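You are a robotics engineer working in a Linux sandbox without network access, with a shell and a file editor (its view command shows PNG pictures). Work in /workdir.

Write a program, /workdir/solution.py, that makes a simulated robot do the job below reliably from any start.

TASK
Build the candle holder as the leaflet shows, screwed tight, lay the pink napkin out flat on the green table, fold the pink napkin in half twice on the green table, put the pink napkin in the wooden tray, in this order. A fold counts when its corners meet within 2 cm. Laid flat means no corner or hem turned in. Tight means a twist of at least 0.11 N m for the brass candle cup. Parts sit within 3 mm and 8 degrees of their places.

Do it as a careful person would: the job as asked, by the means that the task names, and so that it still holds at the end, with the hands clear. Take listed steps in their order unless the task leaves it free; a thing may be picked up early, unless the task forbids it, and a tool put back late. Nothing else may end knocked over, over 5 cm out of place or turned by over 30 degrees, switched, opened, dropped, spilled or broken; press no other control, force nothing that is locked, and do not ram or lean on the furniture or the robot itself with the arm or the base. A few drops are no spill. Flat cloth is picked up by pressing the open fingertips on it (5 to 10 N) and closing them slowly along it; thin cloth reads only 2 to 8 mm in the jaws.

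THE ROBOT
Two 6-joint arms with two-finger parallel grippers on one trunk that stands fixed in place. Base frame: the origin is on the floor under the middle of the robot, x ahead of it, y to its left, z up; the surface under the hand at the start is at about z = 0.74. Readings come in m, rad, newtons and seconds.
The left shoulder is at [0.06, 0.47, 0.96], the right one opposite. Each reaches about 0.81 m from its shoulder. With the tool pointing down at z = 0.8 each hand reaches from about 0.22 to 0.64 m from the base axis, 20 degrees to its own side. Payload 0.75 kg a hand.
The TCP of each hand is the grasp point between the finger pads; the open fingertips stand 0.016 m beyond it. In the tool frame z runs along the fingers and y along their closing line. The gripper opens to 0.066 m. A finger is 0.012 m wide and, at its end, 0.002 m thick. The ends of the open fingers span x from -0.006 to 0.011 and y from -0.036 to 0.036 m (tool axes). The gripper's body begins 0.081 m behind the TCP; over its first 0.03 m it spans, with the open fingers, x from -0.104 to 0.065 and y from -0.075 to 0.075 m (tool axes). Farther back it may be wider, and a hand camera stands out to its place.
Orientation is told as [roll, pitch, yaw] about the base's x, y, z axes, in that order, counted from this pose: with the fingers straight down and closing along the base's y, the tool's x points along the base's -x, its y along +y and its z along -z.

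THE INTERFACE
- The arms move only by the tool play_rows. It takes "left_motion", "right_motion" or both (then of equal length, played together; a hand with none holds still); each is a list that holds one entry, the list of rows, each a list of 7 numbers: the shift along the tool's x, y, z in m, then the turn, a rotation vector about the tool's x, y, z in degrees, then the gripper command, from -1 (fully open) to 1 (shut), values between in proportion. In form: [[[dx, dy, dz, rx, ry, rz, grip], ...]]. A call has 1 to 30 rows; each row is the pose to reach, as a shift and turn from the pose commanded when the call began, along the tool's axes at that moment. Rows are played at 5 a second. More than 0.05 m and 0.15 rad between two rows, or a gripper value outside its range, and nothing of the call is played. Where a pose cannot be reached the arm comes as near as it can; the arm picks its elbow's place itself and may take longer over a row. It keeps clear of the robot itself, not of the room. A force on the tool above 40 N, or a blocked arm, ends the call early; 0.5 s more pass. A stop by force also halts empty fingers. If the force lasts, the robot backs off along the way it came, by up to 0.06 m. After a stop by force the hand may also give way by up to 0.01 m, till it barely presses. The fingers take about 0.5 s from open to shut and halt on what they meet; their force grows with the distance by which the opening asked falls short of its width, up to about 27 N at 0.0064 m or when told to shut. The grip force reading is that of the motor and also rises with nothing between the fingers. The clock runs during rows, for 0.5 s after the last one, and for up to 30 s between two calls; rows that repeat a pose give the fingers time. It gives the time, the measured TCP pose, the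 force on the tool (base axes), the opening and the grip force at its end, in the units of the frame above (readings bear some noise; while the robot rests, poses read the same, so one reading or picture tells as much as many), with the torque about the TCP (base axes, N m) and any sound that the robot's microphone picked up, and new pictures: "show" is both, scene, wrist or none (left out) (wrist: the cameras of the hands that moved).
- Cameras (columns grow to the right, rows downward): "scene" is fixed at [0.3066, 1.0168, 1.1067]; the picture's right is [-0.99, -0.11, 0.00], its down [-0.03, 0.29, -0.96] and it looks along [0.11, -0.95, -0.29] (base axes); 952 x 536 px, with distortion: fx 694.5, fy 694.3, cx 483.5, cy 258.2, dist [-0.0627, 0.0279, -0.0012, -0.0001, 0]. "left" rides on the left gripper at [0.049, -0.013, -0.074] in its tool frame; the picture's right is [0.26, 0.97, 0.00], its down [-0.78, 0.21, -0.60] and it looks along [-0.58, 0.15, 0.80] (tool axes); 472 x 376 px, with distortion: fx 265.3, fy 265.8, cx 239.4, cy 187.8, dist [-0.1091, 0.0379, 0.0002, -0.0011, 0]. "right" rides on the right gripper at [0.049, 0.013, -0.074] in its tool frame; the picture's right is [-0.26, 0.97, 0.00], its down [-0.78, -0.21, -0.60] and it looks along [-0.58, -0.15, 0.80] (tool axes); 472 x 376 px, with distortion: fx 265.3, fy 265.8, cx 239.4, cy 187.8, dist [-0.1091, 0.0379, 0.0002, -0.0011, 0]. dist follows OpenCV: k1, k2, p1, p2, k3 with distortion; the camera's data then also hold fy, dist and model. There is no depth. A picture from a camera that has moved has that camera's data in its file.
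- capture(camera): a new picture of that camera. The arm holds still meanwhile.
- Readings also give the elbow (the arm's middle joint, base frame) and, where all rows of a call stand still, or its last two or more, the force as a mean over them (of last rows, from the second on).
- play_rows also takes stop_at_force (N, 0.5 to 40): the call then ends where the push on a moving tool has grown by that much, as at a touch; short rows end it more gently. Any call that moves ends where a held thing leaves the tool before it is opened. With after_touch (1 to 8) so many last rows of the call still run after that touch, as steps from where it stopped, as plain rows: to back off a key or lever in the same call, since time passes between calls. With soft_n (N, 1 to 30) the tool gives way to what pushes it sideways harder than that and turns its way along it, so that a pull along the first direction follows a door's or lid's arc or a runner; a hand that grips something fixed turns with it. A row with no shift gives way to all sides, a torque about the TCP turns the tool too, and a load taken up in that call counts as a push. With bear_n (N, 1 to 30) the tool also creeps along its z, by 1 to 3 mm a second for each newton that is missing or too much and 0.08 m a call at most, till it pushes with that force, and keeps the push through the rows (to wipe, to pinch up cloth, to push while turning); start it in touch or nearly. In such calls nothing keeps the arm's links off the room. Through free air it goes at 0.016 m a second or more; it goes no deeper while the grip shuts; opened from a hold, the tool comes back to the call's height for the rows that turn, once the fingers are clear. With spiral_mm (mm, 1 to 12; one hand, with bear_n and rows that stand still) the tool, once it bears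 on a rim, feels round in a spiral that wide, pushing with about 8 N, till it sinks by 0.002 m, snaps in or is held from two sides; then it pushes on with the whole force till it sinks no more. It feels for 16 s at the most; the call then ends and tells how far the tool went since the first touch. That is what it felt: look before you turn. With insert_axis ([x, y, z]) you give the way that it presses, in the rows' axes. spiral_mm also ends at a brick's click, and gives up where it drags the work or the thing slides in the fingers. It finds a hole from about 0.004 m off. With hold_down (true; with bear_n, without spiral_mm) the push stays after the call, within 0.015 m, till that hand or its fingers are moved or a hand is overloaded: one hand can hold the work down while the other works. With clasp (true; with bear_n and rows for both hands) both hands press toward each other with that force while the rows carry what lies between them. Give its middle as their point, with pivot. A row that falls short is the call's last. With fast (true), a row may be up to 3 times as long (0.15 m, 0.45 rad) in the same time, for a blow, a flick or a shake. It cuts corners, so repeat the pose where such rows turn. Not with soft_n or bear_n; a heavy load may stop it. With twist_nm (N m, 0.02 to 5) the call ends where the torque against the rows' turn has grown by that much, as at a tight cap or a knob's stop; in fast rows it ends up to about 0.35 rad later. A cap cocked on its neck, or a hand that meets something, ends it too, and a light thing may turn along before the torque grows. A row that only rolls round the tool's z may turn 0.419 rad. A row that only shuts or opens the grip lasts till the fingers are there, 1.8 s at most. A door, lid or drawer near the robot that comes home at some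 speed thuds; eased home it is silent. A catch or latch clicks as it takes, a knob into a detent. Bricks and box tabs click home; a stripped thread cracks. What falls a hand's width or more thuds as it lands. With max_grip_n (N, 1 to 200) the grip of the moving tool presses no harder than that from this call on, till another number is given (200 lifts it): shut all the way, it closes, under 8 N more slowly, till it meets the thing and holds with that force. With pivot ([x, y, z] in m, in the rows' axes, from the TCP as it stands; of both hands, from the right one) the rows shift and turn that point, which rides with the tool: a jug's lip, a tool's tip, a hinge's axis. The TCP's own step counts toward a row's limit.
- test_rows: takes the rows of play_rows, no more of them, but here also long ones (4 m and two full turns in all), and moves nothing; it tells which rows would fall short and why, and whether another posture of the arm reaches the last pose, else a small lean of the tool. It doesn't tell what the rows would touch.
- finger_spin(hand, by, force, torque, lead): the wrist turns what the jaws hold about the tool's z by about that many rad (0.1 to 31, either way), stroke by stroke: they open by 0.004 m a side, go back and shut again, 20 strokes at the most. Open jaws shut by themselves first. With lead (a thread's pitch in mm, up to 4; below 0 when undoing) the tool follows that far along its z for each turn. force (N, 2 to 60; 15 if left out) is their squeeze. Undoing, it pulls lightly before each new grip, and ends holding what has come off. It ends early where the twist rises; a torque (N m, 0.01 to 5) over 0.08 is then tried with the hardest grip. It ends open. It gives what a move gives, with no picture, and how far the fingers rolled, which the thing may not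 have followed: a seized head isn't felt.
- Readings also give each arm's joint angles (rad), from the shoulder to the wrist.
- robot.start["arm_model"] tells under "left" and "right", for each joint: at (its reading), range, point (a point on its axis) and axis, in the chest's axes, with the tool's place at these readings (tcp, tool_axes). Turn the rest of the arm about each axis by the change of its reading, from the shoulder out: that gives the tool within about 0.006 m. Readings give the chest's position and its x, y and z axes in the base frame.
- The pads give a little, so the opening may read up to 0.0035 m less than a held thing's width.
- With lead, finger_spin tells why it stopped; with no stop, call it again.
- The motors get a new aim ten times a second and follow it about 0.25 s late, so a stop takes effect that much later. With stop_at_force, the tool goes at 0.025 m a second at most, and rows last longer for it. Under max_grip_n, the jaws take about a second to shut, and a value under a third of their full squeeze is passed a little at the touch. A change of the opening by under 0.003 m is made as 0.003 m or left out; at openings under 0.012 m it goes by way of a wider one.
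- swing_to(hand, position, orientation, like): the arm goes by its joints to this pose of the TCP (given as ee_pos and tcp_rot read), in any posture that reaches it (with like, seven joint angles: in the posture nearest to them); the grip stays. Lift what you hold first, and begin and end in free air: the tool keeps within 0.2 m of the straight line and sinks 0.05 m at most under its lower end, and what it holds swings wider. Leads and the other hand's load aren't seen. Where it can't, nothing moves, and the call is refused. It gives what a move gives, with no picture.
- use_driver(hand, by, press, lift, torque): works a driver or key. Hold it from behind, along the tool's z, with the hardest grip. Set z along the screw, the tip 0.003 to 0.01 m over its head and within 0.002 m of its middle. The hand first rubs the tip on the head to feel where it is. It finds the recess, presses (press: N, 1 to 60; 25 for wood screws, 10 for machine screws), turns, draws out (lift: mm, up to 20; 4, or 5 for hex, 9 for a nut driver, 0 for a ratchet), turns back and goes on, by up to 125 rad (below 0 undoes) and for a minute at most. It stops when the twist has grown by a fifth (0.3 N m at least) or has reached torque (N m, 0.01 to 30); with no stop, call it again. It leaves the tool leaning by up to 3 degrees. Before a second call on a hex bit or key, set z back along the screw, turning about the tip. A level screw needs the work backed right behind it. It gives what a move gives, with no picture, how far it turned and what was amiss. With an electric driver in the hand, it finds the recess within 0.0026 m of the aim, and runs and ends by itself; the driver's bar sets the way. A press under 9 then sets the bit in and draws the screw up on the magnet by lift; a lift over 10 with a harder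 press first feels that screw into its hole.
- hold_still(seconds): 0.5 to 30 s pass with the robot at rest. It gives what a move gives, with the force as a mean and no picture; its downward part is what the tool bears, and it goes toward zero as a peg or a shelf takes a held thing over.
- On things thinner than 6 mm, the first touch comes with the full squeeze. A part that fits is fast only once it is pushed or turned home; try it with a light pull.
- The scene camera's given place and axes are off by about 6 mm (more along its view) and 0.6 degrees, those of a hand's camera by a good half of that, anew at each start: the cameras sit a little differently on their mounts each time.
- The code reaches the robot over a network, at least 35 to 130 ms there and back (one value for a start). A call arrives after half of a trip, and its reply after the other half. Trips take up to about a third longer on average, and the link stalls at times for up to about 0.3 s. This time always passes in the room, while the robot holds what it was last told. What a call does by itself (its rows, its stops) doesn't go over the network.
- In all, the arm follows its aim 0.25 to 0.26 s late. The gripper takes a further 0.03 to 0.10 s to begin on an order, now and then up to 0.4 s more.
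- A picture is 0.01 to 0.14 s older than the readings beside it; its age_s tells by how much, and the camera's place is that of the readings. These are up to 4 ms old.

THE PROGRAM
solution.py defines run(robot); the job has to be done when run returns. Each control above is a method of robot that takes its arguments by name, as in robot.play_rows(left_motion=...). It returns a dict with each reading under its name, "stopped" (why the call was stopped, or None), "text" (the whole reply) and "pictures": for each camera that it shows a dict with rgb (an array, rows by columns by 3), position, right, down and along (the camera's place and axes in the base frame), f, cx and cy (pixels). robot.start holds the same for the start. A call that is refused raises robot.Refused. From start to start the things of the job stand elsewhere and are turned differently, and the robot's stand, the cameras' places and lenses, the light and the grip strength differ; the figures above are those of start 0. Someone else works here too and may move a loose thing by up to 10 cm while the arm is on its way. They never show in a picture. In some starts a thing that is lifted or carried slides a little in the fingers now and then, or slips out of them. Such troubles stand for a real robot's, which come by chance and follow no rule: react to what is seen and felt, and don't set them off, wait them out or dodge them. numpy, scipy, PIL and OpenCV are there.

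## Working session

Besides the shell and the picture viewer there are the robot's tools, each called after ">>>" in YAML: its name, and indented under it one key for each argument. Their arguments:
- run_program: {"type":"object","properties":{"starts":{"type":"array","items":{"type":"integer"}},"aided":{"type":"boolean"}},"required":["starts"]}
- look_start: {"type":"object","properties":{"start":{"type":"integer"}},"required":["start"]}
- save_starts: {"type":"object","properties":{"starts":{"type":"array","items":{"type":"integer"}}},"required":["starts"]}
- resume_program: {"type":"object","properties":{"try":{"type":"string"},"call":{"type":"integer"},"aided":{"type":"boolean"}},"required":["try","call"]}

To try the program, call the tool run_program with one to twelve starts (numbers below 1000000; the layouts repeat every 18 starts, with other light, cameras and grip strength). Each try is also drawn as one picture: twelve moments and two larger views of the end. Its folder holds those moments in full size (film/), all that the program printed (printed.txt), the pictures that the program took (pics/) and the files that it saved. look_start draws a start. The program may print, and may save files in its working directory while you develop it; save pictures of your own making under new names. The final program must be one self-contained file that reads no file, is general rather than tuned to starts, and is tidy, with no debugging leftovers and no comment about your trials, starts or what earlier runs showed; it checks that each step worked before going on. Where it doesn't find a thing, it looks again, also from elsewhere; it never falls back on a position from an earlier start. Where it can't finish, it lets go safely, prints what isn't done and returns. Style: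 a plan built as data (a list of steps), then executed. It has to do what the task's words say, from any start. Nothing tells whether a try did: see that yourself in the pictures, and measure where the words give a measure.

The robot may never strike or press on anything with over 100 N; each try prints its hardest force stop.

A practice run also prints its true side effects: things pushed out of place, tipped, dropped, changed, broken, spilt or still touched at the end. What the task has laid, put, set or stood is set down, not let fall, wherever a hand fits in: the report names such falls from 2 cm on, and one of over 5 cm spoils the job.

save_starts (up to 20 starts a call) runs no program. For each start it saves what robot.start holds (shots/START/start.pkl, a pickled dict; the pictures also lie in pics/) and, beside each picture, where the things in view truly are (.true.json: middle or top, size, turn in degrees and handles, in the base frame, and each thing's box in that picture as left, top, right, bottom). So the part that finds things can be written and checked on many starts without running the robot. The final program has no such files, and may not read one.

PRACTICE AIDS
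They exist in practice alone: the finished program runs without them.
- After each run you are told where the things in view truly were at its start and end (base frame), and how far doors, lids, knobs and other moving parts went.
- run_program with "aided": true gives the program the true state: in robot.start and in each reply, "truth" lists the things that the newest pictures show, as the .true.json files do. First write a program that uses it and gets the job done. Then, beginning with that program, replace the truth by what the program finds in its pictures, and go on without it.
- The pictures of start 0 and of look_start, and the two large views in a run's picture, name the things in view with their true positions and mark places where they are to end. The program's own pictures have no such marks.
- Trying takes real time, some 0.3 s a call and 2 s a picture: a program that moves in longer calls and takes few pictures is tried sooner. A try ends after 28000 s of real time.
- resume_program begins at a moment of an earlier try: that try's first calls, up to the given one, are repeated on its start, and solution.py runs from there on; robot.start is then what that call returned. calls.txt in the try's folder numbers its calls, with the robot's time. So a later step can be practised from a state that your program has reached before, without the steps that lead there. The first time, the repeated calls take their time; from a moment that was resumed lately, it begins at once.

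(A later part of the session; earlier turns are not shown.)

```bash
cd /workdir && cat src/50_parts_seeing.py src/55_holder.py dev/y1.py
```

```text
# --------------------------------------------------------------------------------------------
# Seeing the parts of the candle holder
# --------------------------------------------------------------------------------------------

def is_red(tint):
    return (tint[..., 0] > 0.68) & (tint[..., 1] > -0.25)


def is_teal(tint):
    return (tint[..., 0] < -0.12) & (tint[..., 1] < 0.15)


def is_brass(tint):
    return (tint[..., 1] < -0.3) & (tint[..., 0] + tint[..., 1] < -0.13)


def is_birch(tint):
    return near_colour(tint, (0.25, -0.2), (0.36, -0.33), 0.08)


@dataclasses.dataclass(eq=False)
class Part:
    """A round part of the holder."""

    name: str
    radius: float
    height: float
    seat: float         # the height of its underside in the finished holder
    width: float        # where it is held
    gap: float          # of the fingers as they go round it
    ledge: float        # the height of what the fingertips then come down on
    hold: float         # and their height as they hold it
    colour: object      # the test for its colour
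    shown: list         # rings (height, inner radius, outer radius) that show this colour
    bare: list          # and rings that do not


FOOT = Part("birch foot", 0.047, 0.059, 0.0, 0.006, 0.03, 0.024, 0.024,
            is_birch, [(0.024, 0.008, 0.044)], [(0.024, 0.046, 0.058)])
COLLAR = Part("leaf collar", 0.056, 0.012, 0.024, 0.018, 0.028, 0.005, 0.005,
              is_teal, [(0.005, 0.0, 0.042)], [(0.005, 0.044, 0.066)])
RING = Part("berry ring", 0.03, 0.012, 0.036, 0.058, OPENING, 0.0, 0.0,
            is_red, [(0.007, 0.015, 0.029)], [(0.012, 0.0, 0.009), (0.006, 0.03, 0.04)])
DISH = Part("drip dish", 0.027, 0.011, 0.048, 0.054, OPENING, 0.0, 0.0,
            is_brass, [(0.001, 0.008, 0.027), (0.011, 0.012, 0.027)], [(0.006, 0.034, 0.044)])
CUP = Part("candle cup", 0.014, 0.03, 0.05, 0.028, 0.044, 0.0, 0.012,
           is_brass, [(0.001, 0.0, 0.0085), (0.011, 0.0, 0.014), (0.03, 0.008, 0.014)], [(0.018, 0.024, 0.036)])
CANDLE = Part("candle", 0.0105, 0.075, 0.06, 0.021, 0.038, 0.0, 0.032,
              is_red, [(h, 0.0, 0.0105) for h in (0.002, 0.035, 0.067)], [(0.035, 0.014, 0.03)])
PARTS = [FOOT, COLLAR, RING, DISH, CUP, CANDLE]


def find_part(views, part, centre, half, step=0.001, base=0.0, covers=(is_pink,)):
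    """The place within a square where the part most likely stands, and how well it fits there, up to 1.

    Its underside is taken to be at the height base. Things of the colours in covers may hide some of it.
    """
    border = round(0.07 / step)
    offsets = step * np.linalg.norm(np.mgrid[-border:border + 1, -border:border + 1], axis=0)
    count = 2 * (round(half / step) + border) + 1
    xy = np.asarray(centre)[:2] + step * (np.stack(np.mgrid[:count, :count], -1) - count // 2)
    tints = [tint_of(view) for view in views]
    open_to_view = [view.free & ~grown(grown(np.any([cover(tint) for cover in covers], 0), -2), 4)
                    for view, tint in zip(views, tints)]

    def share(colour, height, inner, outer, unseen):
        points = np.dstack([xy, np.full((count, count), TABLE_Z + base + height)])
        both = sum(view.sample(np.dstack([colour(tint) & free, free]).astype(np.float32), points)
                   for view, tint, free in zip(views, tints, open_to_view))
        ring = np.clip(np.minimum(offsets - inner + (inner == 0), outer - offsets) / step + 0.5, 0, 1)
        coloured, seen = cv2.filter2D(both, -1, ring / ring.sum())[border:-border, border:-border].transpose(2, 0, 1)
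        return np.clip(np.maximum(coloured + 0.03 * unseen, 0) / (seen + 0.03), 0, 1)

    fit = (np.prod([share(part.colour, *ring, 0) for ring in part.shown], 0) ** (1 / len(part.shown))
           * np.prod([1 - share(part.colour, *ring, 1) ** 1.5 for ring in part.bare], 0))
    if half > 0.05:
        fit *= np.minimum(4 * share(is_table, -base, 0.05, 0.07, 0), 1)
    best = np.unravel_index(cv2.GaussianBlur(fit, (0, 0), 1).argmax(), fit.shape)
    return xy[border:, border:][best], float(fit[best])


def find_leaflet(spots):
    """A box round the leaflet's board, from the spots that lie in one sloping plane; or None."""
    spots = spots[(np.abs(spots - [0.72, 0.22, 0.89]) < [0.25, 0.45, 0.135]).all(1)]
    if len(spots) < 20:
        return None
    a, b, c = spots[np.random.default_rng(0).integers(len(spots), size=(3, 400))]
    normals = unit(np.cross(b - a, c - a))
    on = (np.abs(spots @ normals.T - dot(normals, a)) < 0.005) & (np.abs(normals[:, 0]) > 0.6)
    board = spots[on[:, on.sum(0).argmax()]]
    if len(board) < 20:
        return None
    normal = np.linalg.svd(board - board.mean(0), full_matrices=False)[2][2]
    level = unit(np.cross(UP, normal))
    axes = np.stack([level, np.cross(normal, level), normal], 1)
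    low, high = (board @ axes).min(0), (board @ axes).max(0)
    return Box(axes @ (low + high) / 2, axes, np.maximum((high - low) / 2 + [0.015, 0.06, 0], [0.21, 0.16, 0]))


class Room:
    """What stands where on the table."""

    def __init__(self, views, spots):
        self.map = Map(views, (0.5, 0.05), 0.6, step=0.004)
        self.leaflet = find_leaflet(spots)
        self.places = {part: find_part(views, part, (0.48, 0.25), 0.36, 0.003)[0] for part in PARTS}
        self.built = [FOOT]
        bare = self.map.anywhere(is_table)
        for part, xy in self.places.items():
            bare |= np.linalg.norm(self.map.xy - xy, axis=-1) < part.radius + 0.012
        self.space = cv2.distanceTransform(grown(grown(bare, 2), -2).astype(np.uint8), cv2.DIST_L2, 5) * self.map.step

    def things(self, but=None):
        """The place, radius and height of each loose part and of the holder as far as it is built."""
        things = [(self.places[part], part.radius, part.height) for part in PARTS if part not in self.built + [but]]
        if but not in self.built:
            things += [(self.places[FOOT], part.radius, part.seat + part.height) for part in self.built]
        return things

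    def boxes(self, but=None):
        """Boxes round all that the hands must keep off."""
        boxes = [Box(at(xy, height / 2), np.eye(3), (0.9 * radius, 0.9 * radius, height / 2))
                 for xy, radius, height in self.things(but)]
        return boxes + [self.leaflet] * (self.leaflet is not None)

    def free_spot(self, arm, part, radius, liking):
        """The spot in easy reach, with this much room round it, that a function of places likes best."""
        xy = self.map.xy[self.space > radius + 0.012]
        far = np.linalg.norm(xy - arm.shoulder[:2], axis=1)
        xy = xy[(far > 0.27) & (far < 0.53) & (xy[:, 0] > 0.29)]
        room = np.full(len(xy), 0.03)
        for place, own, _ in self.things(part):
            room = np.minimum(room, np.linalg.norm(xy - place, axis=1) - own - radius)
        if self.leaflet:
            above = np.c_[xy, np.full(len(xy), TABLE_Z + 0.16)]
            room = np.minimum(room, Box(above, np.eye(3), (0.115, 0.115, 0.04)).gap(self.leaflet))
        if not (room > 0.008).any():
            raise Failed("there is no room for the " + part.name)
        strain = np.maximum(np.linalg.norm(xy - arm.shoulder[:2], axis=1) - 0.46, 0)
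        return xy[np.where(room > 0.008, liking(xy) + 3 * room - strain, -np.inf).argmax()]


# --------------------------------------------------------------------------------------------
# Building the candle holder
# --------------------------------------------------------------------------------------------

class Builder:
    """The left hand's work on the candle holder."""

    def __init__(self, body, room):
        self.body, self.room, self.arm = body, room, body.left
        self.held = None        # the part in the fingers
        self.middle = None      # the middle of its underside, in tool axes
        self.axis = None        # and its axis
        self.level = 0.0        # how much higher than it is the holder's place feels to the hand

    def go(self, *path, **options):
        return self.body.go(self.arm, *path, **options)

    def over(self, xy, height, rot):
        """The pose near this orientation that has the fingertips at this height over a place."""
        pose = self.arm.reaching(at(xy, height), rot)
        if pose is None:
            raise Failed("a part is out of reach")
        return pose

    def fly(self, pose, **options):
        """Take the empty hand over everything on the table to a pose."""
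        height = max(height for _, _, height in self.room.things()) + 0.035
        here = self.arm.pose
        if norm(pose[0][:2] - here[0][:2]) > 0.02 or norm(turn_of(pose[1] @ here[1].T)) > 0.3:
            if self.arm.tip[2] < TABLE_Z + height - 0.01:
                self.go(self.over(self.arm.tip, height, here[1]))
            self.body.travel({self.arm: raised(pose, max(0, TABLE_Z + height + TIP - pose[0][2]))}, **options)
        self.go(pose, **options)

    def grasp_pose(self, part, xy, view=None):
        """The most upright pose that has the fingertips down round a part, clear of its neighbours."""
        arm, boxes = self.arm, self.room.boxes(part)
        yaws, leans = np.meshgrid(np.radians(np.arange(-90, 91, 10)), np.arange(-10, 17) * 0.05)
        rot = np.array([attitude(arm.bearing(xy) + yaw, lean) for yaw, lean in zip(yaws.flat, leans.flat)])
        pos = at(xy, part.ledge + 0.005) - (TIP - 0.005) * rot[:, :, 2]
        cost = (6 * np.abs(leans) + 0.2 * yaws ** 2).ravel()
        outward = np.r_[toward(arm.bearing(xy)), 0] * 0.015
        cost[~(arm.reaches(pos, rot) & arm.reaches(pos + outward + 0.03 * UP, rot))] = np.inf
        hand = [hand_box((pos, rot)), Box(pos + rot @ [0.003, 0, 0], rot, (0.012, part.gap / 2 + 0.008, TIP)),
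                Box(pos + rot @ [0, 0, -0.05], rot, (0.03, part.gap / 2 + 0.022, 0.034))]
        for box in boxes:
            cost += 400 * np.maximum(0.012 - np.min([own.gap(box) for own in hand], 0), 0)
        if view and part.ledge == 0:
            tips = [at(xy) + rot @ [x, y * part.gap / 2, 0] for x in (-0.008, 0, 0.012) for y in (-1.1, -0.9, 0.9, 1.1)]
            cost += 3 * view.sample(is_cloth(tint_of(view)).astype(np.float32), np.array(tips)).mean(0)
        best = cost.argmin()
        if not np.isfinite(cost[best]):
            raise Failed("the " + part.name + " is out of reach")
        return pos[best], rot[best]

    def search(self, part):
        """Look for a part over the whole left half of the table."""
        views = []
        for x, y, yaw in ((0.28, 0.40, -0.3), (0.42, 0.42, -1.0), (0.42, 0.25, -0.2), (0.30, 0.18, -0.6), (0.36, 0.05, 0.2)):
            self.fly(self.over((x, y), 0.22, attitude(yaw)), grip=-1)
            views.append(self.body.view(self.arm))
        xy, fit = find_part(views, part, (0.48, 0.22), 0.38, 0.003)
        say("W search", part.name, xy, fit)
        if fit < 0.3:
            raise Again("the " + part.name + " is not to be seen")
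        self.room.places[part] = xy

    def sight(self, part):
        """Hover over a part until it is seen right under the hand. Returns the pose to take it in."""
        view = None
        for _ in range(6):
            xy = self.room.places[part]
            rot = self.grasp_pose(part, xy, view)[1]
            self.fly(self.over(xy, 0.11, rot), grip=-1)
            view = self.body.view(self.arm)
            found, fit = find_part([view], part, xy, 0.015)
            if fit < 0.5:
                found, fit = find_part([view], part, xy, 0.12, 0.002)
            say("W sight", part.name, found, round(fit, 2), true_of(self.body, part) - np.r_[found, 0])
            if fit < 0.35:
                self.search(part)
                continue
            self.room.places[part] = found
            pose = self.grasp_pose(part, found, view)
            if norm(found - xy) < 0.012 and norm(turn_of(pose[1] @ rot.T)) < 0.4:
                return pose
        raise Again("the " + part.name + " is not where it was seen")

    def sink(self, pose, heights):
        """Come down to a pose by these heights over it, mending the hand's drift at each."""
        for height in heights:
            self.body.follow({self.arm: [between(self.arm.pose, raised(pose, height), 0.6), raised(pose, height)]})
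        for _ in range(3):
            if norm((pose[0] - self.arm.pos)[:2]) > 0.0009:
                self.body.follow({self.arm: [raised(pose, heights[-1])]})

    def take(self, part):
        """Find a part, feel for its height with the fingertips round it, and shut them on it."""
        arm, body, pose = self.arm, self.body, self.sight(part)
        above = part.height - part.ledge + 0.012
        self.go(raised(pose, above), grip=-1)
        xy, fit = find_part([body.view(arm)], part, self.room.places[part], 0.012)
        shift = np.r_[xy - self.room.places[part], 0]
        say("W near", part.name, xy, round(fit, 2), shift, true_of(body, part) - np.r_[xy, 0])
        if fit < 0.3 or norm(shift) > 0.008:
            raise Again("the " + part.name + " has moved")
        pose = pose[0] + shift, pose[1]
        body.still([arm], [grip_for(part.gap)])
        self.sink(pose, [above - 0.005])
        self.go(raised(pose, 0.003), speed=0.05)
        body.follow({arm: [raised(pose, -0.001)] * 2}, press=2.0)
        level = arm.pos[2] - pose[0][2]
        say("W touch", part.name, arm.pos - pose[0], arm.force)
        if level > 0.007:
            self.go(raised(pose, above))
            raise Again("a finger came down on something beside the " + part.name)
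        body.follow({arm: [raised(pose, level + (part.hold - part.ledge) * share) for share in (0, 0.3, 0.6, 0.9, 1, 1)]})
        body.still([arm], [grip_for(width) for width in np.linspace(part.gap, part.width - 0.003, 4)[1:]] + [1])
        say("W grip", part.name, arm.width, arm.pos - pose[0], arm.force)
        if not -0.005 < arm.width - part.width < 0.003:
            body.still([arm], [grip_for(part.gap)])
            raise Again("the " + part.name + " is not in the fingers")
        self.held, self.axis = part, arm.rot.T @ UP
        self.middle = arm.rot.T @ (at(xy, level) - arm.pos) * [1, 0, 1]

    def held_at(self):
        return self.arm.pos + self.arm.rot @ self.middle

    def see_held(self):
        """See how the part sits in the fingers. Returns how far that is from where it was thought to be."""
        thought = self.held_at()
        xy, fit = find_part([self.body.view(self.arm)], self.held, thought, 0.01, 0.0004, thought[2] - TABLE_Z)
        off = self.arm.rot.T @ np.r_[xy - thought[:2], 0]
        say("W hand", self.held.name, off, round(fit, 2))
        self.middle = self.middle + off * [1, 0, 1]
        return norm(off[::2]) if fit > 0.3 else math.inf

    def holding(self, xy, base, yaw):
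        """The pose that has the held part upright, with its underside at this height over a place."""
        rot = attitude(yaw)
        swing = np.cross(rot @ self.axis, UP)
        rot = turn(unit(swing) * math.asin(norm(swing))) @ rot
        return at(xy, base) - rot @ self.middle, rot

    def carry(self, *path, **options):
        """Move with the held part, and make sure that it is still there."""
        for _ in range(3):
            stopped = self.go(*path, **options)
            if self.arm.width < self.held.width - 0.005:
                part, self.room.places[self.held], self.held = self.held, self.held_at()[:2], None
                raise Again("the " + part.name + " has slipped out")
            if not stopped:
                return
            path = path[-1:]
        raise Again("the arm is held up")

    def bring(self, xy, base, yaw):
        """Carry the held part over whatever is in the way, to a height over a place."""
        part, start = self.held, self.held_at()[:2]
        radius = COLLAR.radius if part in self.room.built else max(part.radius, 0.045)
        line = np.linspace(start, xy, 30)
        height = max([0.012] + [height + 0.012 for place, own, height in self.room.things(part)
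                                if np.linalg.norm(line - place, axis=1).min() < own + radius])
        self.carry(self.holding(start, height, yaw_of(self.arm.rot)), speed=0.08)
        self.carry(self.holding(xy, height, yaw), self.holding(xy, base, yaw), speed=0.15)

    def let_go(self):
        """Open the fingers a little and lift them off the part."""
        arm, part = self.arm, self.held
        self.body.follow({arm: [arm.pose] * 2})
        self.body.still([arm], [grip_for(width) for width in np.linspace(part.width, part.gap, 3)])
        self.held = None
        self.go(self.over(arm.tip, arm.tip[2] - TABLE_Z + part.height - part.hold + 0.015, arm.rot), speed=0.08)

    def put(self, xy):
        """Set the held part down on the table. Returns how much higher than it is the table felt."""
        yaw = self.arm.bearing(xy)
        self.bring(xy, 0.012, yaw)
        self.carry(self.holding(xy, 0.002, yaw), speed=0.03)
        self.body.follow({self.arm: [self.holding(xy, -0.002, yaw)] * 2}, press=2.0)
        place, part = self.held_at(), self.held
        say("W put", part.name, place, self.arm.force)
        self.room.places[FOOT if part in self.room.built else part] = place[:2]
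        self.let_go()
        return place[2] - TABLE_Z

    def put_aside(self):
        """Set the held part down at the nearest free spot in easy reach."""
        here = self.held_at()[:2]
        self.put(self.room.free_spot(self.arm, self.held, max(self.held.radius, 0.04),
                                     lambda xy: -np.linalg.norm(xy - here, axis=1)))

    def set_foot(self):
        """Stand the foot in easy reach, as far from the napkin's side of the table as there is room."""
        self.take(FOOT)
        here = self.room.places[FOOT]
        self.level = self.put(self.room.free_spot(self.arm, FOOT, COLLAR.radius,
                                                  lambda xy: xy[:, 1] - 0.25 * np.linalg.norm(xy - here, axis=1)))
        self.find_stud(FOOT)

    def find_stud(self, part):
        """Find the stud by a part on it, from opposite sides so that the errors of the views cancel."""
        arm, xy, found = self.arm, self.room.places[FOOT], []
        self.fly(self.over(xy, 0.105, attitude(arm.bearing(xy) + math.pi / 2)), grip=-1)
        for swing in (0, math.pi):
            if swing:
                self.body.roll(arm, swing)
            found.append(find_part([self.body.view(arm)], part, xy, 0.015, 0.0005, part.seat + self.level))
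        xy, fit = (found[0][0] + found[1][0]) / 2, min(found[0][1], found[1][1])
        say("W stack", part.name, xy, found[0][0] - found[1][0], round(fit, 2), true_of(self.body, part) - np.r_[xy, 0], true_of(self.body, FOOT)[:2] - xy)
        if fit < 0.5:
            raise Failed("the " + part.name + " is not in its place")
        self.room.places[FOOT] = xy

    def stud_has_moved(self):
        """Whether the holder, seen past the held part, stands elsewhere than it did."""
        part, covers = (COLLAR, (is_red, is_brass)) if COLLAR in self.room.built else (FOOT, (is_teal,))
        xy, fit = find_part([self.body.view(self.arm)], part, self.room.places[FOOT], 0.02, 0.001, part.seat + self.level, covers)
        say("W check", xy - self.room.places[FOOT], round(fit, 2))
        return False

    def enter(self, part, rim):
        """Take a part to the holder and start it over the stud's top or into the cup's mouth, at the height rim."""
        arm, body = self.arm, self.body
        self.take(part)
        if self.axis[2] > -0.999:
            self.put_aside()
            self.take(part)
        self.see_held()
        xy, start, rim = self.room.places[FOOT], self.held_at()[:2], rim + self.level
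        yaw = arm.bearing(xy)
        self.bring(xy + min(0.11, norm(start - xy)) * unit(start - xy), rim + 0.025, yaw)
        if self.see_held() > 0.003:
            say("W SLID")
        self.carry(self.holding(xy, rim + 0.025, yaw), speed=0.12)
        self.stud_has_moved()
        pose = self.holding(xy, rim, yaw)
        self.sink(pose, [0.015, 0.008, 0.004])
        body.view(arm)
        say("W above", "true off", true_of(body, part) - true_of(body, FOOT) - np.r_[self.held_at()[:2] - xy, self.held_at()[2] - TABLE_Z - self.level], "believed", self.held_at() - at(xy, rim))
        self.carry(raised(pose, -0.006), speed=0.02, rest=1)
        say("W tried", self.held_at() - at(xy, rim), arm.force)
        if self.held_at()[2] > TABLE_Z + rim - 0.003:
            body.still([arm], [1] * 5, bear_n=5, spiral_mm=4)
            say("W spiral", self.held_at() - at(xy, rim), arm.force)
        off = self.held_at() - at(xy, rim)
        if off[2] > -0.003 or norm(off[:2]) > 0.009:
            self.carry(raised(pose, 0.025), speed=0.05)
            raise Again("the " + part.name + " does not go on")

    def seat(self, part, rim):
        """Put a part on the holder and lower it until it rests."""
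        self.enter(part, rim)
        xy, yaw = self.held_at()[:2], yaw_of(self.arm.rot)
        self.carry(self.holding(xy, part.seat + self.level + 0.002, yaw), speed=0.04)
        self.body.follow({self.arm: [self.holding(xy, part.seat + self.level - 0.001, yaw)] * 2}, press=2.0)
        level = self.held_at()[2] - TABLE_Z - part.seat
        say("W seat", part.name, round(level - self.level, 4), round(level, 4), self.arm.force)
        if abs(level - self.level) > 0.006:
            raise Failed("the " + part.name + " does not come to rest in its place")
        self.room.places[FOOT], self.level = self.held_at()[:2], level
        self.let_go()
        self.room.built.append(part)

    def thread(self, part):
        self.seat(part, FOOT.height)
        self.find_stud(part)

    def stand_candle(self):
        self.seat(CANDLE, CUP.seat + CUP.height)
        self.find_stud(COLLAR)

    def bear_down(self, force):
        self.body.follow({self.arm: [self.arm.pose] * 2}, press=force)

    def regrip(self):
        """Let go of the cup, roll the wrist back and take hold again."""
        arm, body, pos = self.arm, self.body, self.arm.pos
        self.bear_down(0)
        body.still([arm], [grip_for(CUP.gap)] * 2)
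        body.roll(arm, arm.q[5] - 2.6)
        body.settle({arm: (pos, attitude(yaw_of(arm.rot)))}, tries=2)
        body.still([arm], [grip_for(CUP.width + 0.004), grip_for(CUP.width - 0.002), 1])
        if abs(arm.width - CUP.width) > 0.005:
            raise Again("the candle cup has left the stud")

    def screw_cup(self):
        """Screw the cup down, bearing on it so that the foot does not turn along, and tighten it."""
        arm, body = self.arm, self.body
        self.enter(CUP, FOOT.height)
        free = []
        for _ in range(16):
            if arm.q[5] < -2.0:
                self.regrip()
            self.bear_down(6)
            stopped = body.roll(arm, min(2.6, arm.q[5] + 2.6), 0.12, twist_nm=0.08)
            body.view(arm)
            say("W turn", round(arm.q[5], 2), arm.torque[2], arm.force[2], arm.tip[2], true_of(body, CUP), [body.robot.truth[n]["yaw"] for n in ("birch foot", "brass candle cup")])
            if not stopped:
                free.append(arm.torque[2])
            elif free and self.tighten(np.median(free)):
                break
        else:
            raise Failed("the candle cup does not get tight")
        self.room.places[FOOT] = arm.tip[:2]
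        self.let_go()
        self.room.built.append(CUP)
        self.find_stud(DISH)

    def tighten(self, free):
        """Turn on in small steps. Tells whether the twist rose to well over the wrist's own friction."""
        arm = self.arm
        self.bear_down(9)
        for _ in range(10):
            self.body.roll(arm, 0.05)
            self.body.view(arm)
            say("W tight", round(arm.torque[2] - free, 2), arm.force[2], [self.body.robot.truth[n]["yaw"] for n in ("birch foot", "brass candle cup")])
            if arm.torque[2] - free > 0.19:
                return True
        return False


def run(robot):
    robot=Recorder(robot); body=Body(robot)
    views,spots,share,unsure=calibrate(body)
    pickle.dump([(a.offsets,a.mount,a.shift,a.table) for a in body.arms],open(f'/workdir/dev/cal/{dev_key(robot)}.pkl','wb'))
    room=Room(views,spots); b=Builder(body,room)
    try:
        for f in (b.set_foot,lambda:b.thread(COLLAR),lambda:b.thread(RING),lambda:b.thread(DISH),b.screw_cup,b.stand_candle):
            for k in range(3):
                try: f(); break
                except Again as e:
                    say('W AGAIN',e)
                    if b.held: b.put_aside()
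            else: raise Failed('tries')
    except Failed as e: say('W FAILED',e); print('failed',e)
```

```bash
cd /workdir && cat src/25_planning.py src/40_seeing.py src/60_napkin_seeing.py dev/h2.py dev/devtools.py dev/mk.sh dev/w.sh dev/lib.py
```

```text
# --------------------------------------------------------------------------------------------
# Planning how the hands hold cloth
# --------------------------------------------------------------------------------------------

LEANS = np.arange(-1.2, 1.21, 0.1)


class Station:
    """A place for the fingertips, with their closing line level along a heading or tilted toward it.

    The hand is free to lean about that line, and to tilt by up to slack more or less.
    """

    def __init__(self, tip, closing, tilt=0.0, slack=0.0):
        self.tip, self.closing, self.tilt, self.slack = np.array(tip, float), closing, tilt, slack

    def choices(self, arm, flip, obstacles):
        """Costs, positions and orientations of the poses open to an arm, with its hand either way round."""
        tilts = np.arange(-self.slack, self.slack + 0.01, 0.15)
        tilts -= tilts[np.abs(tilts).argmin()]
        hinge = np.r_[-across(toward(self.closing)), 0]
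        leaned = np.array([attitude(self.closing + flip * math.pi / 2, lean) for lean in LEANS])
        rot = (np.array([turn(hinge * (self.tilt + tilt)) for tilt in tilts])[:, None] @ leaned).reshape(-1, 3, 3)
        pos = tipped(self.tip, rot)[0]
        cost = np.add.outer(1.5 * tilts ** 2, LEANS ** 2).ravel() + 0.03 * arm.wrist(pos, rot)[:, 5] ** 2
        good = arm.reaches(pos, rot)
        for box in obstacles:
            good &= hand_box((pos, rot)).gap(box) > 0.005
        return cost[good], pos[good], rot[good]


def cheapest_apart(choices):
    """The cost and the poses of the cheapest pick, one for each arm, that keeps the hands apart; or None."""
    if min(len(own[0]) for own in choices) == 0:
        return None
    costs = choices[0][0] if len(choices) == 1 else np.add.outer(choices[0][0], choices[1][0])
    order = np.argsort(costs, None)
    for first in range(0, len(order), 300):
        picks = np.unravel_index(order[first:first + 300], costs.shape)
        poses = [(own[1][pick], own[2][pick]) for own, pick in zip(choices, picks)]
        apart = np.flatnonzero(hand_box(poses[0]).gap(hand_box(poses[1])) > 0.02) if len(poses) == 2 else [0]
        if len(apart):
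            return costs.flat[order[first + apart[0]]], [(pos[apart[0]], rot[apart[0]]) for pos, rot in poses]
    return None


def plan_hands(stations, obstacles=()):
    """Poses for a list of {arm: Station}: their cost and a list of {arm: pose}, or infinity and None."""
    arms = list(stations[0])
    choices = {(arm, flip): [own[arm].choices(arm, flip, obstacles) for own in stations] for arm in arms for flip in (1, -1)}
    best = math.inf, None
    for flips in itertools.product((1, -1), repeat=len(arms)):
        picks = list(itertools.takewhile(bool, map(cheapest_apart, zip(*[choices[key] for key in zip(arms, flips)]))))
        if len(picks) < len(stations):
            continue
        rolls = [[arm.wrist(*pose)[5] for arm, pose in zip(arms, poses)] for _, poses in picks]
        cost = np.mean([cost for cost, _ in picks])
        if np.abs(np.diff(rolls, axis=0)).max(initial=0) < 2 and cost < best[0]:
            best = cost, [dict(zip(arms, poses)) for _, poses in picks]
    return best


def abreast(body, middle, angle, span, height, tilt=0.0, slack=0.0):
    """Stations for both hands, side by side across a heading and closing along it."""
    return {arm: Station(at(middle + across(toward(angle)) * arm.side * span / 2, height), angle, tilt, slack)
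            for arm in body.arms}


def legs(poses):
    """A list of {arm: pose} as {arm: list of poses}."""
    return {arm: [own[arm] for own in poses] for arm in poses[0]}


# --------------------------------------------------------------------------------------------
# Seeing: colours, and the table top from above
# --------------------------------------------------------------------------------------------

def log_colour(rgb):
    """Red over green, blue over green and brightness, as logarithms."""
    logs = np.log(cv2.GaussianBlur(rgb.astype(np.float32), (0, 0), 0.6) + 4)
    return np.stack([logs[..., 0] - logs[..., 1], logs[..., 2] - logs[..., 1], logs.mean(2)], -1)


def table_colour(views):
    """The log colour of the green table, as the camera of these views renders it."""
    modes = []
    for view in views:
        colours = log_colour(view.rgb)[view.free]
        colours = colours[(colours[:, :2].sum(1) < -0.04) & (colours[:, 2] > np.percentile(colours[:, 2], 30))]
        if len(colours) > 5000:
            counts, reds, blues = np.histogram2d(colours[:, 0], colours[:, 1], 100, [[-0.5, 0.5]] * 2)
            i, j = np.unravel_index(cv2.GaussianBlur(counts, (0, 0), 1.5).argmax(), counts.shape)
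            near = np.linalg.norm(colours[:, :2] - [reds[i] + 0.005, blues[j] + 0.005], axis=1) < 0.04
            modes.append(np.median(colours[near], 0))
    if not modes:
        raise Failed("the green table is not in view")
    return np.median(modes, 0).astype(np.float32)


def tint_of(view):
    """The view's log colours less those of the table."""
    return log_colour(view.rgb) - view.arm.table


def near_colour(tint, first, last, within):
    """Which pixels lie within this distance of the stretch of hues from first to last."""
    line = np.subtract(last, first)
    share = np.clip((tint[..., :2] - first) @ line / max(line @ line, 1e-9), 0, 1)
    return np.linalg.norm(tint[..., :2] - first - share[..., None] * line, axis=-1) < within


def is_table(tint):
    return near_colour(tint, (0, 0), (0.02, 0), 0.07) & (tint[..., 2] > -0.9)


def is_pink(tint):
    return near_colour(tint, (0.38, 0.16), (0.5, 0.19), 0.065)


def is_cloth(tint):
    return near_colour(tint, (0.15, 0.07), (0.52, 0.19), 0.075) & (tint[..., 0] > 0.095) & (tint[..., 2] > -1.2)


def disc(radius):
    return cv2.getStructuringElement(cv2.MORPH_ELLIPSE, (2 * radius + 1,) * 2)


def grown(mask, radius):
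    """The mask grown by this many pixels, or shrunk if they are below zero."""
    return (cv2.dilate if radius > 0 else cv2.erode)(mask.astype(np.uint8), disc(abs(radius))) > 0


class Map:
    """A square of a level over the table as seen from above; rows run along x and columns along y."""

    def __init__(self, views, centre, half, height=0.001, step=0.001):
        self.step, self.origin = step, np.asarray(centre)[:2] - half
        count = round(2 * half / step)
        self.xy = self.origin + step * np.stack(np.mgrid[:count, :count], -1)
        points = np.dstack([self.xy, np.full((count, count), TABLE_Z + height)])
        self.tints = np.array([view.sample(tint_of(view), points) for view in views])
        self.seen = np.array([view.sample(view.free.astype(np.float32), points) > 0.99 for view in views])
        sharpness = np.array([(view.pos[2] - TABLE_Z) / np.linalg.norm(points - view.pos, axis=-1) ** 3 for view in views])
        self.best = (sharpness * self.seen).argmax(0)
        self.tint = np.take_along_axis(self.tints, self.best[None, ..., None], 0)[0]
        self.known = self.seen.any(0)

    def anywhere(self, test):
        """The pixels that pass a colour test in at least one view."""
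        return (test(self.tints) & self.seen).any(0)

    def read(self, image, xy):
        """Values of an image of this map at an array of places."""
        pixels = (np.asarray(xy) - self.origin)[..., ::-1] / self.step
        values = pick(np.asarray(image, np.float32), pixels.reshape(1, -1, 2))
        return values.reshape(pixels.shape[:-1] + np.shape(image)[2:])

    def outline(self, mask):
        """The places along the rim of the mask's largest patch, counterclockwise, one step apart."""
        contours = cv2.findContours(mask.astype(np.uint8), cv2.RETR_EXTERNAL, cv2.CHAIN_APPROX_NONE)[0]
        rim = self.origin + self.step * max(contours, key=cv2.contourArea)[:, 0, ::-1]
        if cv2.contourArea(rim.astype(np.float32), True) < 0:
            rim = rim[::-1]
        rim = sum(np.roll(rim, k, 0) for k in range(-2, 3)) / 5
        rim = np.r_[rim, rim[:1]]
        way = np.r_[0, np.cumsum(np.linalg.norm(np.diff(rim, axis=0), axis=1))]
        return np.stack([np.interp(np.arange(0, way[-1], self.step), way, rim[:, k]) for k in (0, 1)], 1)


# --------------------------------------------------------------------------------------------
# Seeing the napkin
# --------------------------------------------------------------------------------------------

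SIDE = 0.32             # of the napkin
CHECK = 0.04            # the spacing of its white lines


class Corner:
    """A corner of the napkin's outline, with the directions of its two sides: the second lies left of the first."""

    def __init__(self, xy, first, second, index):
        self.xy, self.first, self.second, self.index = xy, first, second, index
        self.score = 0.0

    @property
    def inward(self):
        return unit(self.first + self.second)


class Napkin:
    """The napkin as it lies, from views of the hands' cameras."""

    def __init__(self, views, centre, half=0.3):
        self.map = top = Map(views, centre, half)
        pink = grown(grown(top.anywhere(is_pink), -2), 9)
        mask = grown(grown(pink & top.anywhere(is_cloth), 3), -3) & ~top.anywhere(is_table)
        mask = grown(grown(mask, -2), 2)
        if mask.sum() < 3000:
            raise Failed("the napkin is not in view")
        self.rim = top.outline(mask)
        self.mask = np.zeros(mask.shape, np.uint8)
        cv2.fillPoly(self.mask, [np.round((self.rim - top.origin)[:, ::-1] / top.step).astype(np.int32)], 1)
        self.area = self.mask.sum() * top.step ** 2
        self.centre = top.xy[self.mask > 0].mean(0)
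        self.whole = top.read(grown(top.known, -3), self.rim).mean() > 0.99
        self.depth = cv2.distanceTransform(self.mask, cv2.DIST_L2, 5) * top.step
        self.corners = self.find_corners()

    def find_corners(self):
        """The sharp turns of the outline, scored by how much they look like a true corner lying flat."""
        rim, corners = self.rim, []
        ahead, behind = np.roll(rim, -18, 0) - rim, rim - np.roll(rim, 18, 0)
        bend = wrap(np.arctan2(ahead[:, 1], ahead[:, 0]) - np.arctan2(behind[:, 1], behind[:, 0]))
        peak = bend >= np.max([np.roll(bend, k) for k in range(-12, 13)], 0)
        for index in np.flatnonzero(peak & (bend > 0.7)):
            lines = []
            for way in (1, -1):
                points = rim[(index + way * np.arange(5, 34)) % len(rim)]
                direction = np.linalg.svd(points - points.mean(0), full_matrices=False)[2][0]
                lines.append((points.mean(0), direction * np.sign(direction @ (points[-1] - points[0]))))
            (a, first), (b, second) = lines
            xy = rim[index]
            if across(first) @ second > 0.6:
                xy = a + first * np.linalg.solve(np.c_[first, -second], b - a)[0]
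            corner = Corner(xy if norm(xy - rim[index]) < 0.01 else rim[index], first, second, index)
            corner.score = self.likeness(corner) * math.exp(-(first @ second / 0.4) ** 2)
            corners.append(corner)
        return sorted(corners, key=lambda corner: -corner.score)

    def likeness(self, corner):
        """How well the white lines near a corner run along both of its sides, as they do at a hem."""
        steps = np.arange(0.002, 0.056, 0.002)
        u, v = np.meshgrid(steps, steps, indexing="ij")
        places = corner.xy + u[..., None] * corner.first + v[..., None] * corner.second
        best = 0.0
        for tint, seen in zip(self.map.tints, self.map.seen):
            if self.map.read(seen, places).mean() < 0.97:
                continue
            white = -np.clip(self.map.read(tint[..., 0], places), 0.15, 0.55)
            lines = [np.exp(-(((steps - shift + CHECK / 2) % CHECK - CHECK / 2) / 0.0035) ** 2)
                     for shift in np.arange(-0.002, 0.008, 0.002)]
            for a in lines:
                for b in lines:
                    best = max(best, np.corrcoef(np.maximum.outer(a, b).ravel(), white.ravel())[0, 1])
        return best


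import sys; sys.path.insert(0,'/workdir/dev')
from lib import *
NAMES=['birch foot','teal leaf collar','red berry ring','brass drip dish','brass candle cup','short red candle']
for k in '1 2 3 4 6 8 10 11 12 13'.split():
    L,body,V=logged_views('runs/006_start'+k); load_cal(body,k,V); T={}
    for v in V[::-1]: T.update(v.truth)
    vs=[v for v in V if v.arm and 0<v.n<28]; t=time.time(); o=''
    for p,n in zip(PARTS,NAMES):
        xy,f=find_part(vs,p,(0.48,0.25),0.36,0.003); xy,f=find_part(vs,p,xy,0.01)
        o+=f' {p.name[-4:]} {np.round((xy-T[n]["centre"][:2])*1000).astype(int)} {f:.2f}'
    print(k,len(vs),o,round(time.time()-t,1))
# ---- development only ----
import pickle, time, os, sys
np.set_printoptions(precision=4, suppress=True, linewidth=170)
_LOG=open('dev.txt','w') if os.path.exists('.link') else sys.stdout
def say(*a):
    print(*a,file=_LOG,flush=True)
class Recorder:
    def __init__(s,robot):
        s._r=robot; s.start=robot.start; s.Refused=robot.Refused; s.n=0; s.truth={}; s._t(robot.start)
        s.f=open('log.pkl','wb'); pickle.dump(('start',{},robot.start),s.f); s.t0=time.time(); s.time=robot.start.get('t',0)
    def _t(s,r):
        for t in r.get('truth') or []:
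            if 'centre' in t: s.truth[t['name']]=t
    def __getattr__(s,name):
        def call(**kw):
            r=getattr(s._r,name)(**kw); s.n+=1; s._t(r); s.time=r.get('t',s.time)
            r2=dict(r)
            if r.get('pictures'):
                r2['pictures']={c:{**p,'rgb':cv2.imencode('.png',p['rgb'])[1]} for c,p in r['pictures'].items()}
            pickle.dump((name,kw,r2),s.f); s.f.flush()
            if name!='capture':
                hs=[h for h in('left','right') if h+'_motion' in kw or kw.get('hand')==h]
                say(f"  [{s.n}] t={s.time:.1f} rt={time.time()-s.t0:.0f} {name}",{k:v for k,v in kw.items() if 'motion' not in k} or '',*[f"{h[0]}:{len(kw.get(h+'_motion',[[]])[0])} {r[h+'_ee_pos']} F{r[h+'_force']} Tz{r[h+'_torque'][2]} w{r[h+'_width']}" for h in hs if h+'_ee_pos' in r],(r.get('stopped') or '')[:150],*[l for l in r['text'].split('\n') if ':' not in l[:32] and not l.startswith(('stopped','left joints','right joints'))],*[l for l in r['text'].split('\n') if l.startswith('sound')])
            else: say(f"  [{s.n}] capture {kw['camera']}")
            return r
        return call
def read_log(path):
    out=[]
    with open(path+'/log.pkl','rb') as f:
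        while True:
            try: x=pickle.load(f)
            except Exception: break
            if isinstance(x,list): return x
            for p in (x[2].get('pictures') or {}).values():
                if p['rgb'].ndim<3: p['rgb']=cv2.imdecode(p['rgb'],1)
            out.append(x)
    return out
class Replay:
    def __init__(s,start): s.start=start
def logged_views(path):
    L=read_log(path); body=Body(Replay(L[0][2])); V=[]
    for n,(name,kw,r) in enumerate(L):
        if 'left_ee_pos' in r: body.take(r)
        for c,p in (r.get('pictures') or {}).items():
            v=View(p,{'left':body.left,'right':body.right}.get(c)); v.n=n; v.cam=c; v.raw=p; v.truth={t['name']:t for t in r.get('truth') or [] if 'centre' in t}; V.append(v)
    return L,body,V
def dev_key(robot):
    return os.path.basename(os.getcwd()).split('_start')[1].split('_')[0]
def dev_cal(robot, body):
    """calibrate, or load the calibration when resumed"""
    f=f'/workdir/dev/cal/{dev_key(robot)}.pkl'
    if robot.start['t']>0.5 or (os.path.exists(f) and globals().get('SKIP_CAL')):
        for a,c in zip(body.arms,pickle.load(open(f,'rb'))): a.offsets,a.mount,a.shift,a.table=c
        return
    views,spots,share,unsure=calibrate(body); say('cal',len(spots),share,np.degrees(unsure))
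    for a in body.arms: say(np.degrees(a.offsets),a.mount)
    pickle.dump([(a.offsets,a.mount,a.shift,a.table) for a in body.arms],open(f,'wb'))
def load_cal(body,key,V=()):
    for a,c in zip(body.arms,pickle.load(open(f'/workdir/dev/cal/{key}.pkl','rb'))): a.offsets,a.mount,a.shift,a.table=c
    for v in V: v.place()
def map_image(top):
    t=top.tint; g=t[...,2]-(t[...,0]+t[...,1])/3
    im=np.clip(np.exp(np.dstack([g+t[...,1]-0.1,g,g+t[...,0]-0.1]))*150,0,255).astype(np.uint8)*top.known[...,None].astype(np.uint8)
    return np.ascontiguousarray(im[::-1,::-1])
def map_px(top,xy):
    p=(np.asarray(xy)[...,:2]-top.origin)/top.step; n=len(top.xy)
    return np.round(np.stack([n-1-p[...,1],n-1-p[...,0]],-1)).astype(np.int32)
def draw_napkin(nap,truth=None,marks=()):
    top=nap.map; im=map_image(top); P=lambda xy:tuple(int(x) for x in map_px(top,xy))
    cv2.polylines(im,[map_px(top,nap.rim)],True,(255,120,0),1)
    for c in nap.corners:
        for d in (c.first,c.second): cv2.line(im,P(c.xy),P(c.xy+0.02*d),(0,0,0),1)
        cv2.putText(im,f'{c.score:.2f}',P(c.xy-0.02*c.inward+[0,0.012]),0,0.4,(0,0,160),1)
    if truth:
        for k,c in enumerate(truth['own_corners']): cv2.circle(im,P(c),2,(0,255,255),-1); cv2.putText(im,str(k),P(c),0,0.4,(0,255,255),1)
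    for m in marks: cv2.circle(im,P(m),3,(0,200,0),-1)
    return im
TRUE_NAMES={'birch foot':'birch foot','leaf collar':'teal leaf collar','berry ring':'red berry ring','drip dish':'brass drip dish','candle cup':'brass candle cup','candle':'short red candle'}
def true_of(body,part):
    t=body.robot.truth.get(TRUE_NAMES[part.name])
    return np.array(t['centre'])-[0,0,TABLE_Z+part.height/2] if t else np.zeros(3)
#!/bin/bash
cd /workdir; cat src/*.py dev/devtools.py $(for f in "$@"; do echo dev/$f; done) > solution.py; python3 -m py_compile solution.py && date
#!/bin/bash
# usage: w.sh RUN_startS [pattern] [exclude]
grep -hE "${2:-^W |spiral|finger_spin|stopped|sound}" /workdir/runs/$1/dev.txt | grep -vE "${3:-zzzz}" | sed 's/np.float64//g; s/  */ /g; s/\b0\.0/.0/g; s/the commanded pose is now the measured one//; s/the left tool went since the first touch/went/' | cut -c1-${W:-230}
import glob
exec(''.join(open(f).read() for f in sorted(glob.glob('/workdir/src/*.py'))+['/workdir/dev/devtools.py']))
import sys; sys.path.insert(0,"/workdir/dev")
from mont import mont
def bgr(x): return np.ascontiguousarray(x[:,:,::-1])
```

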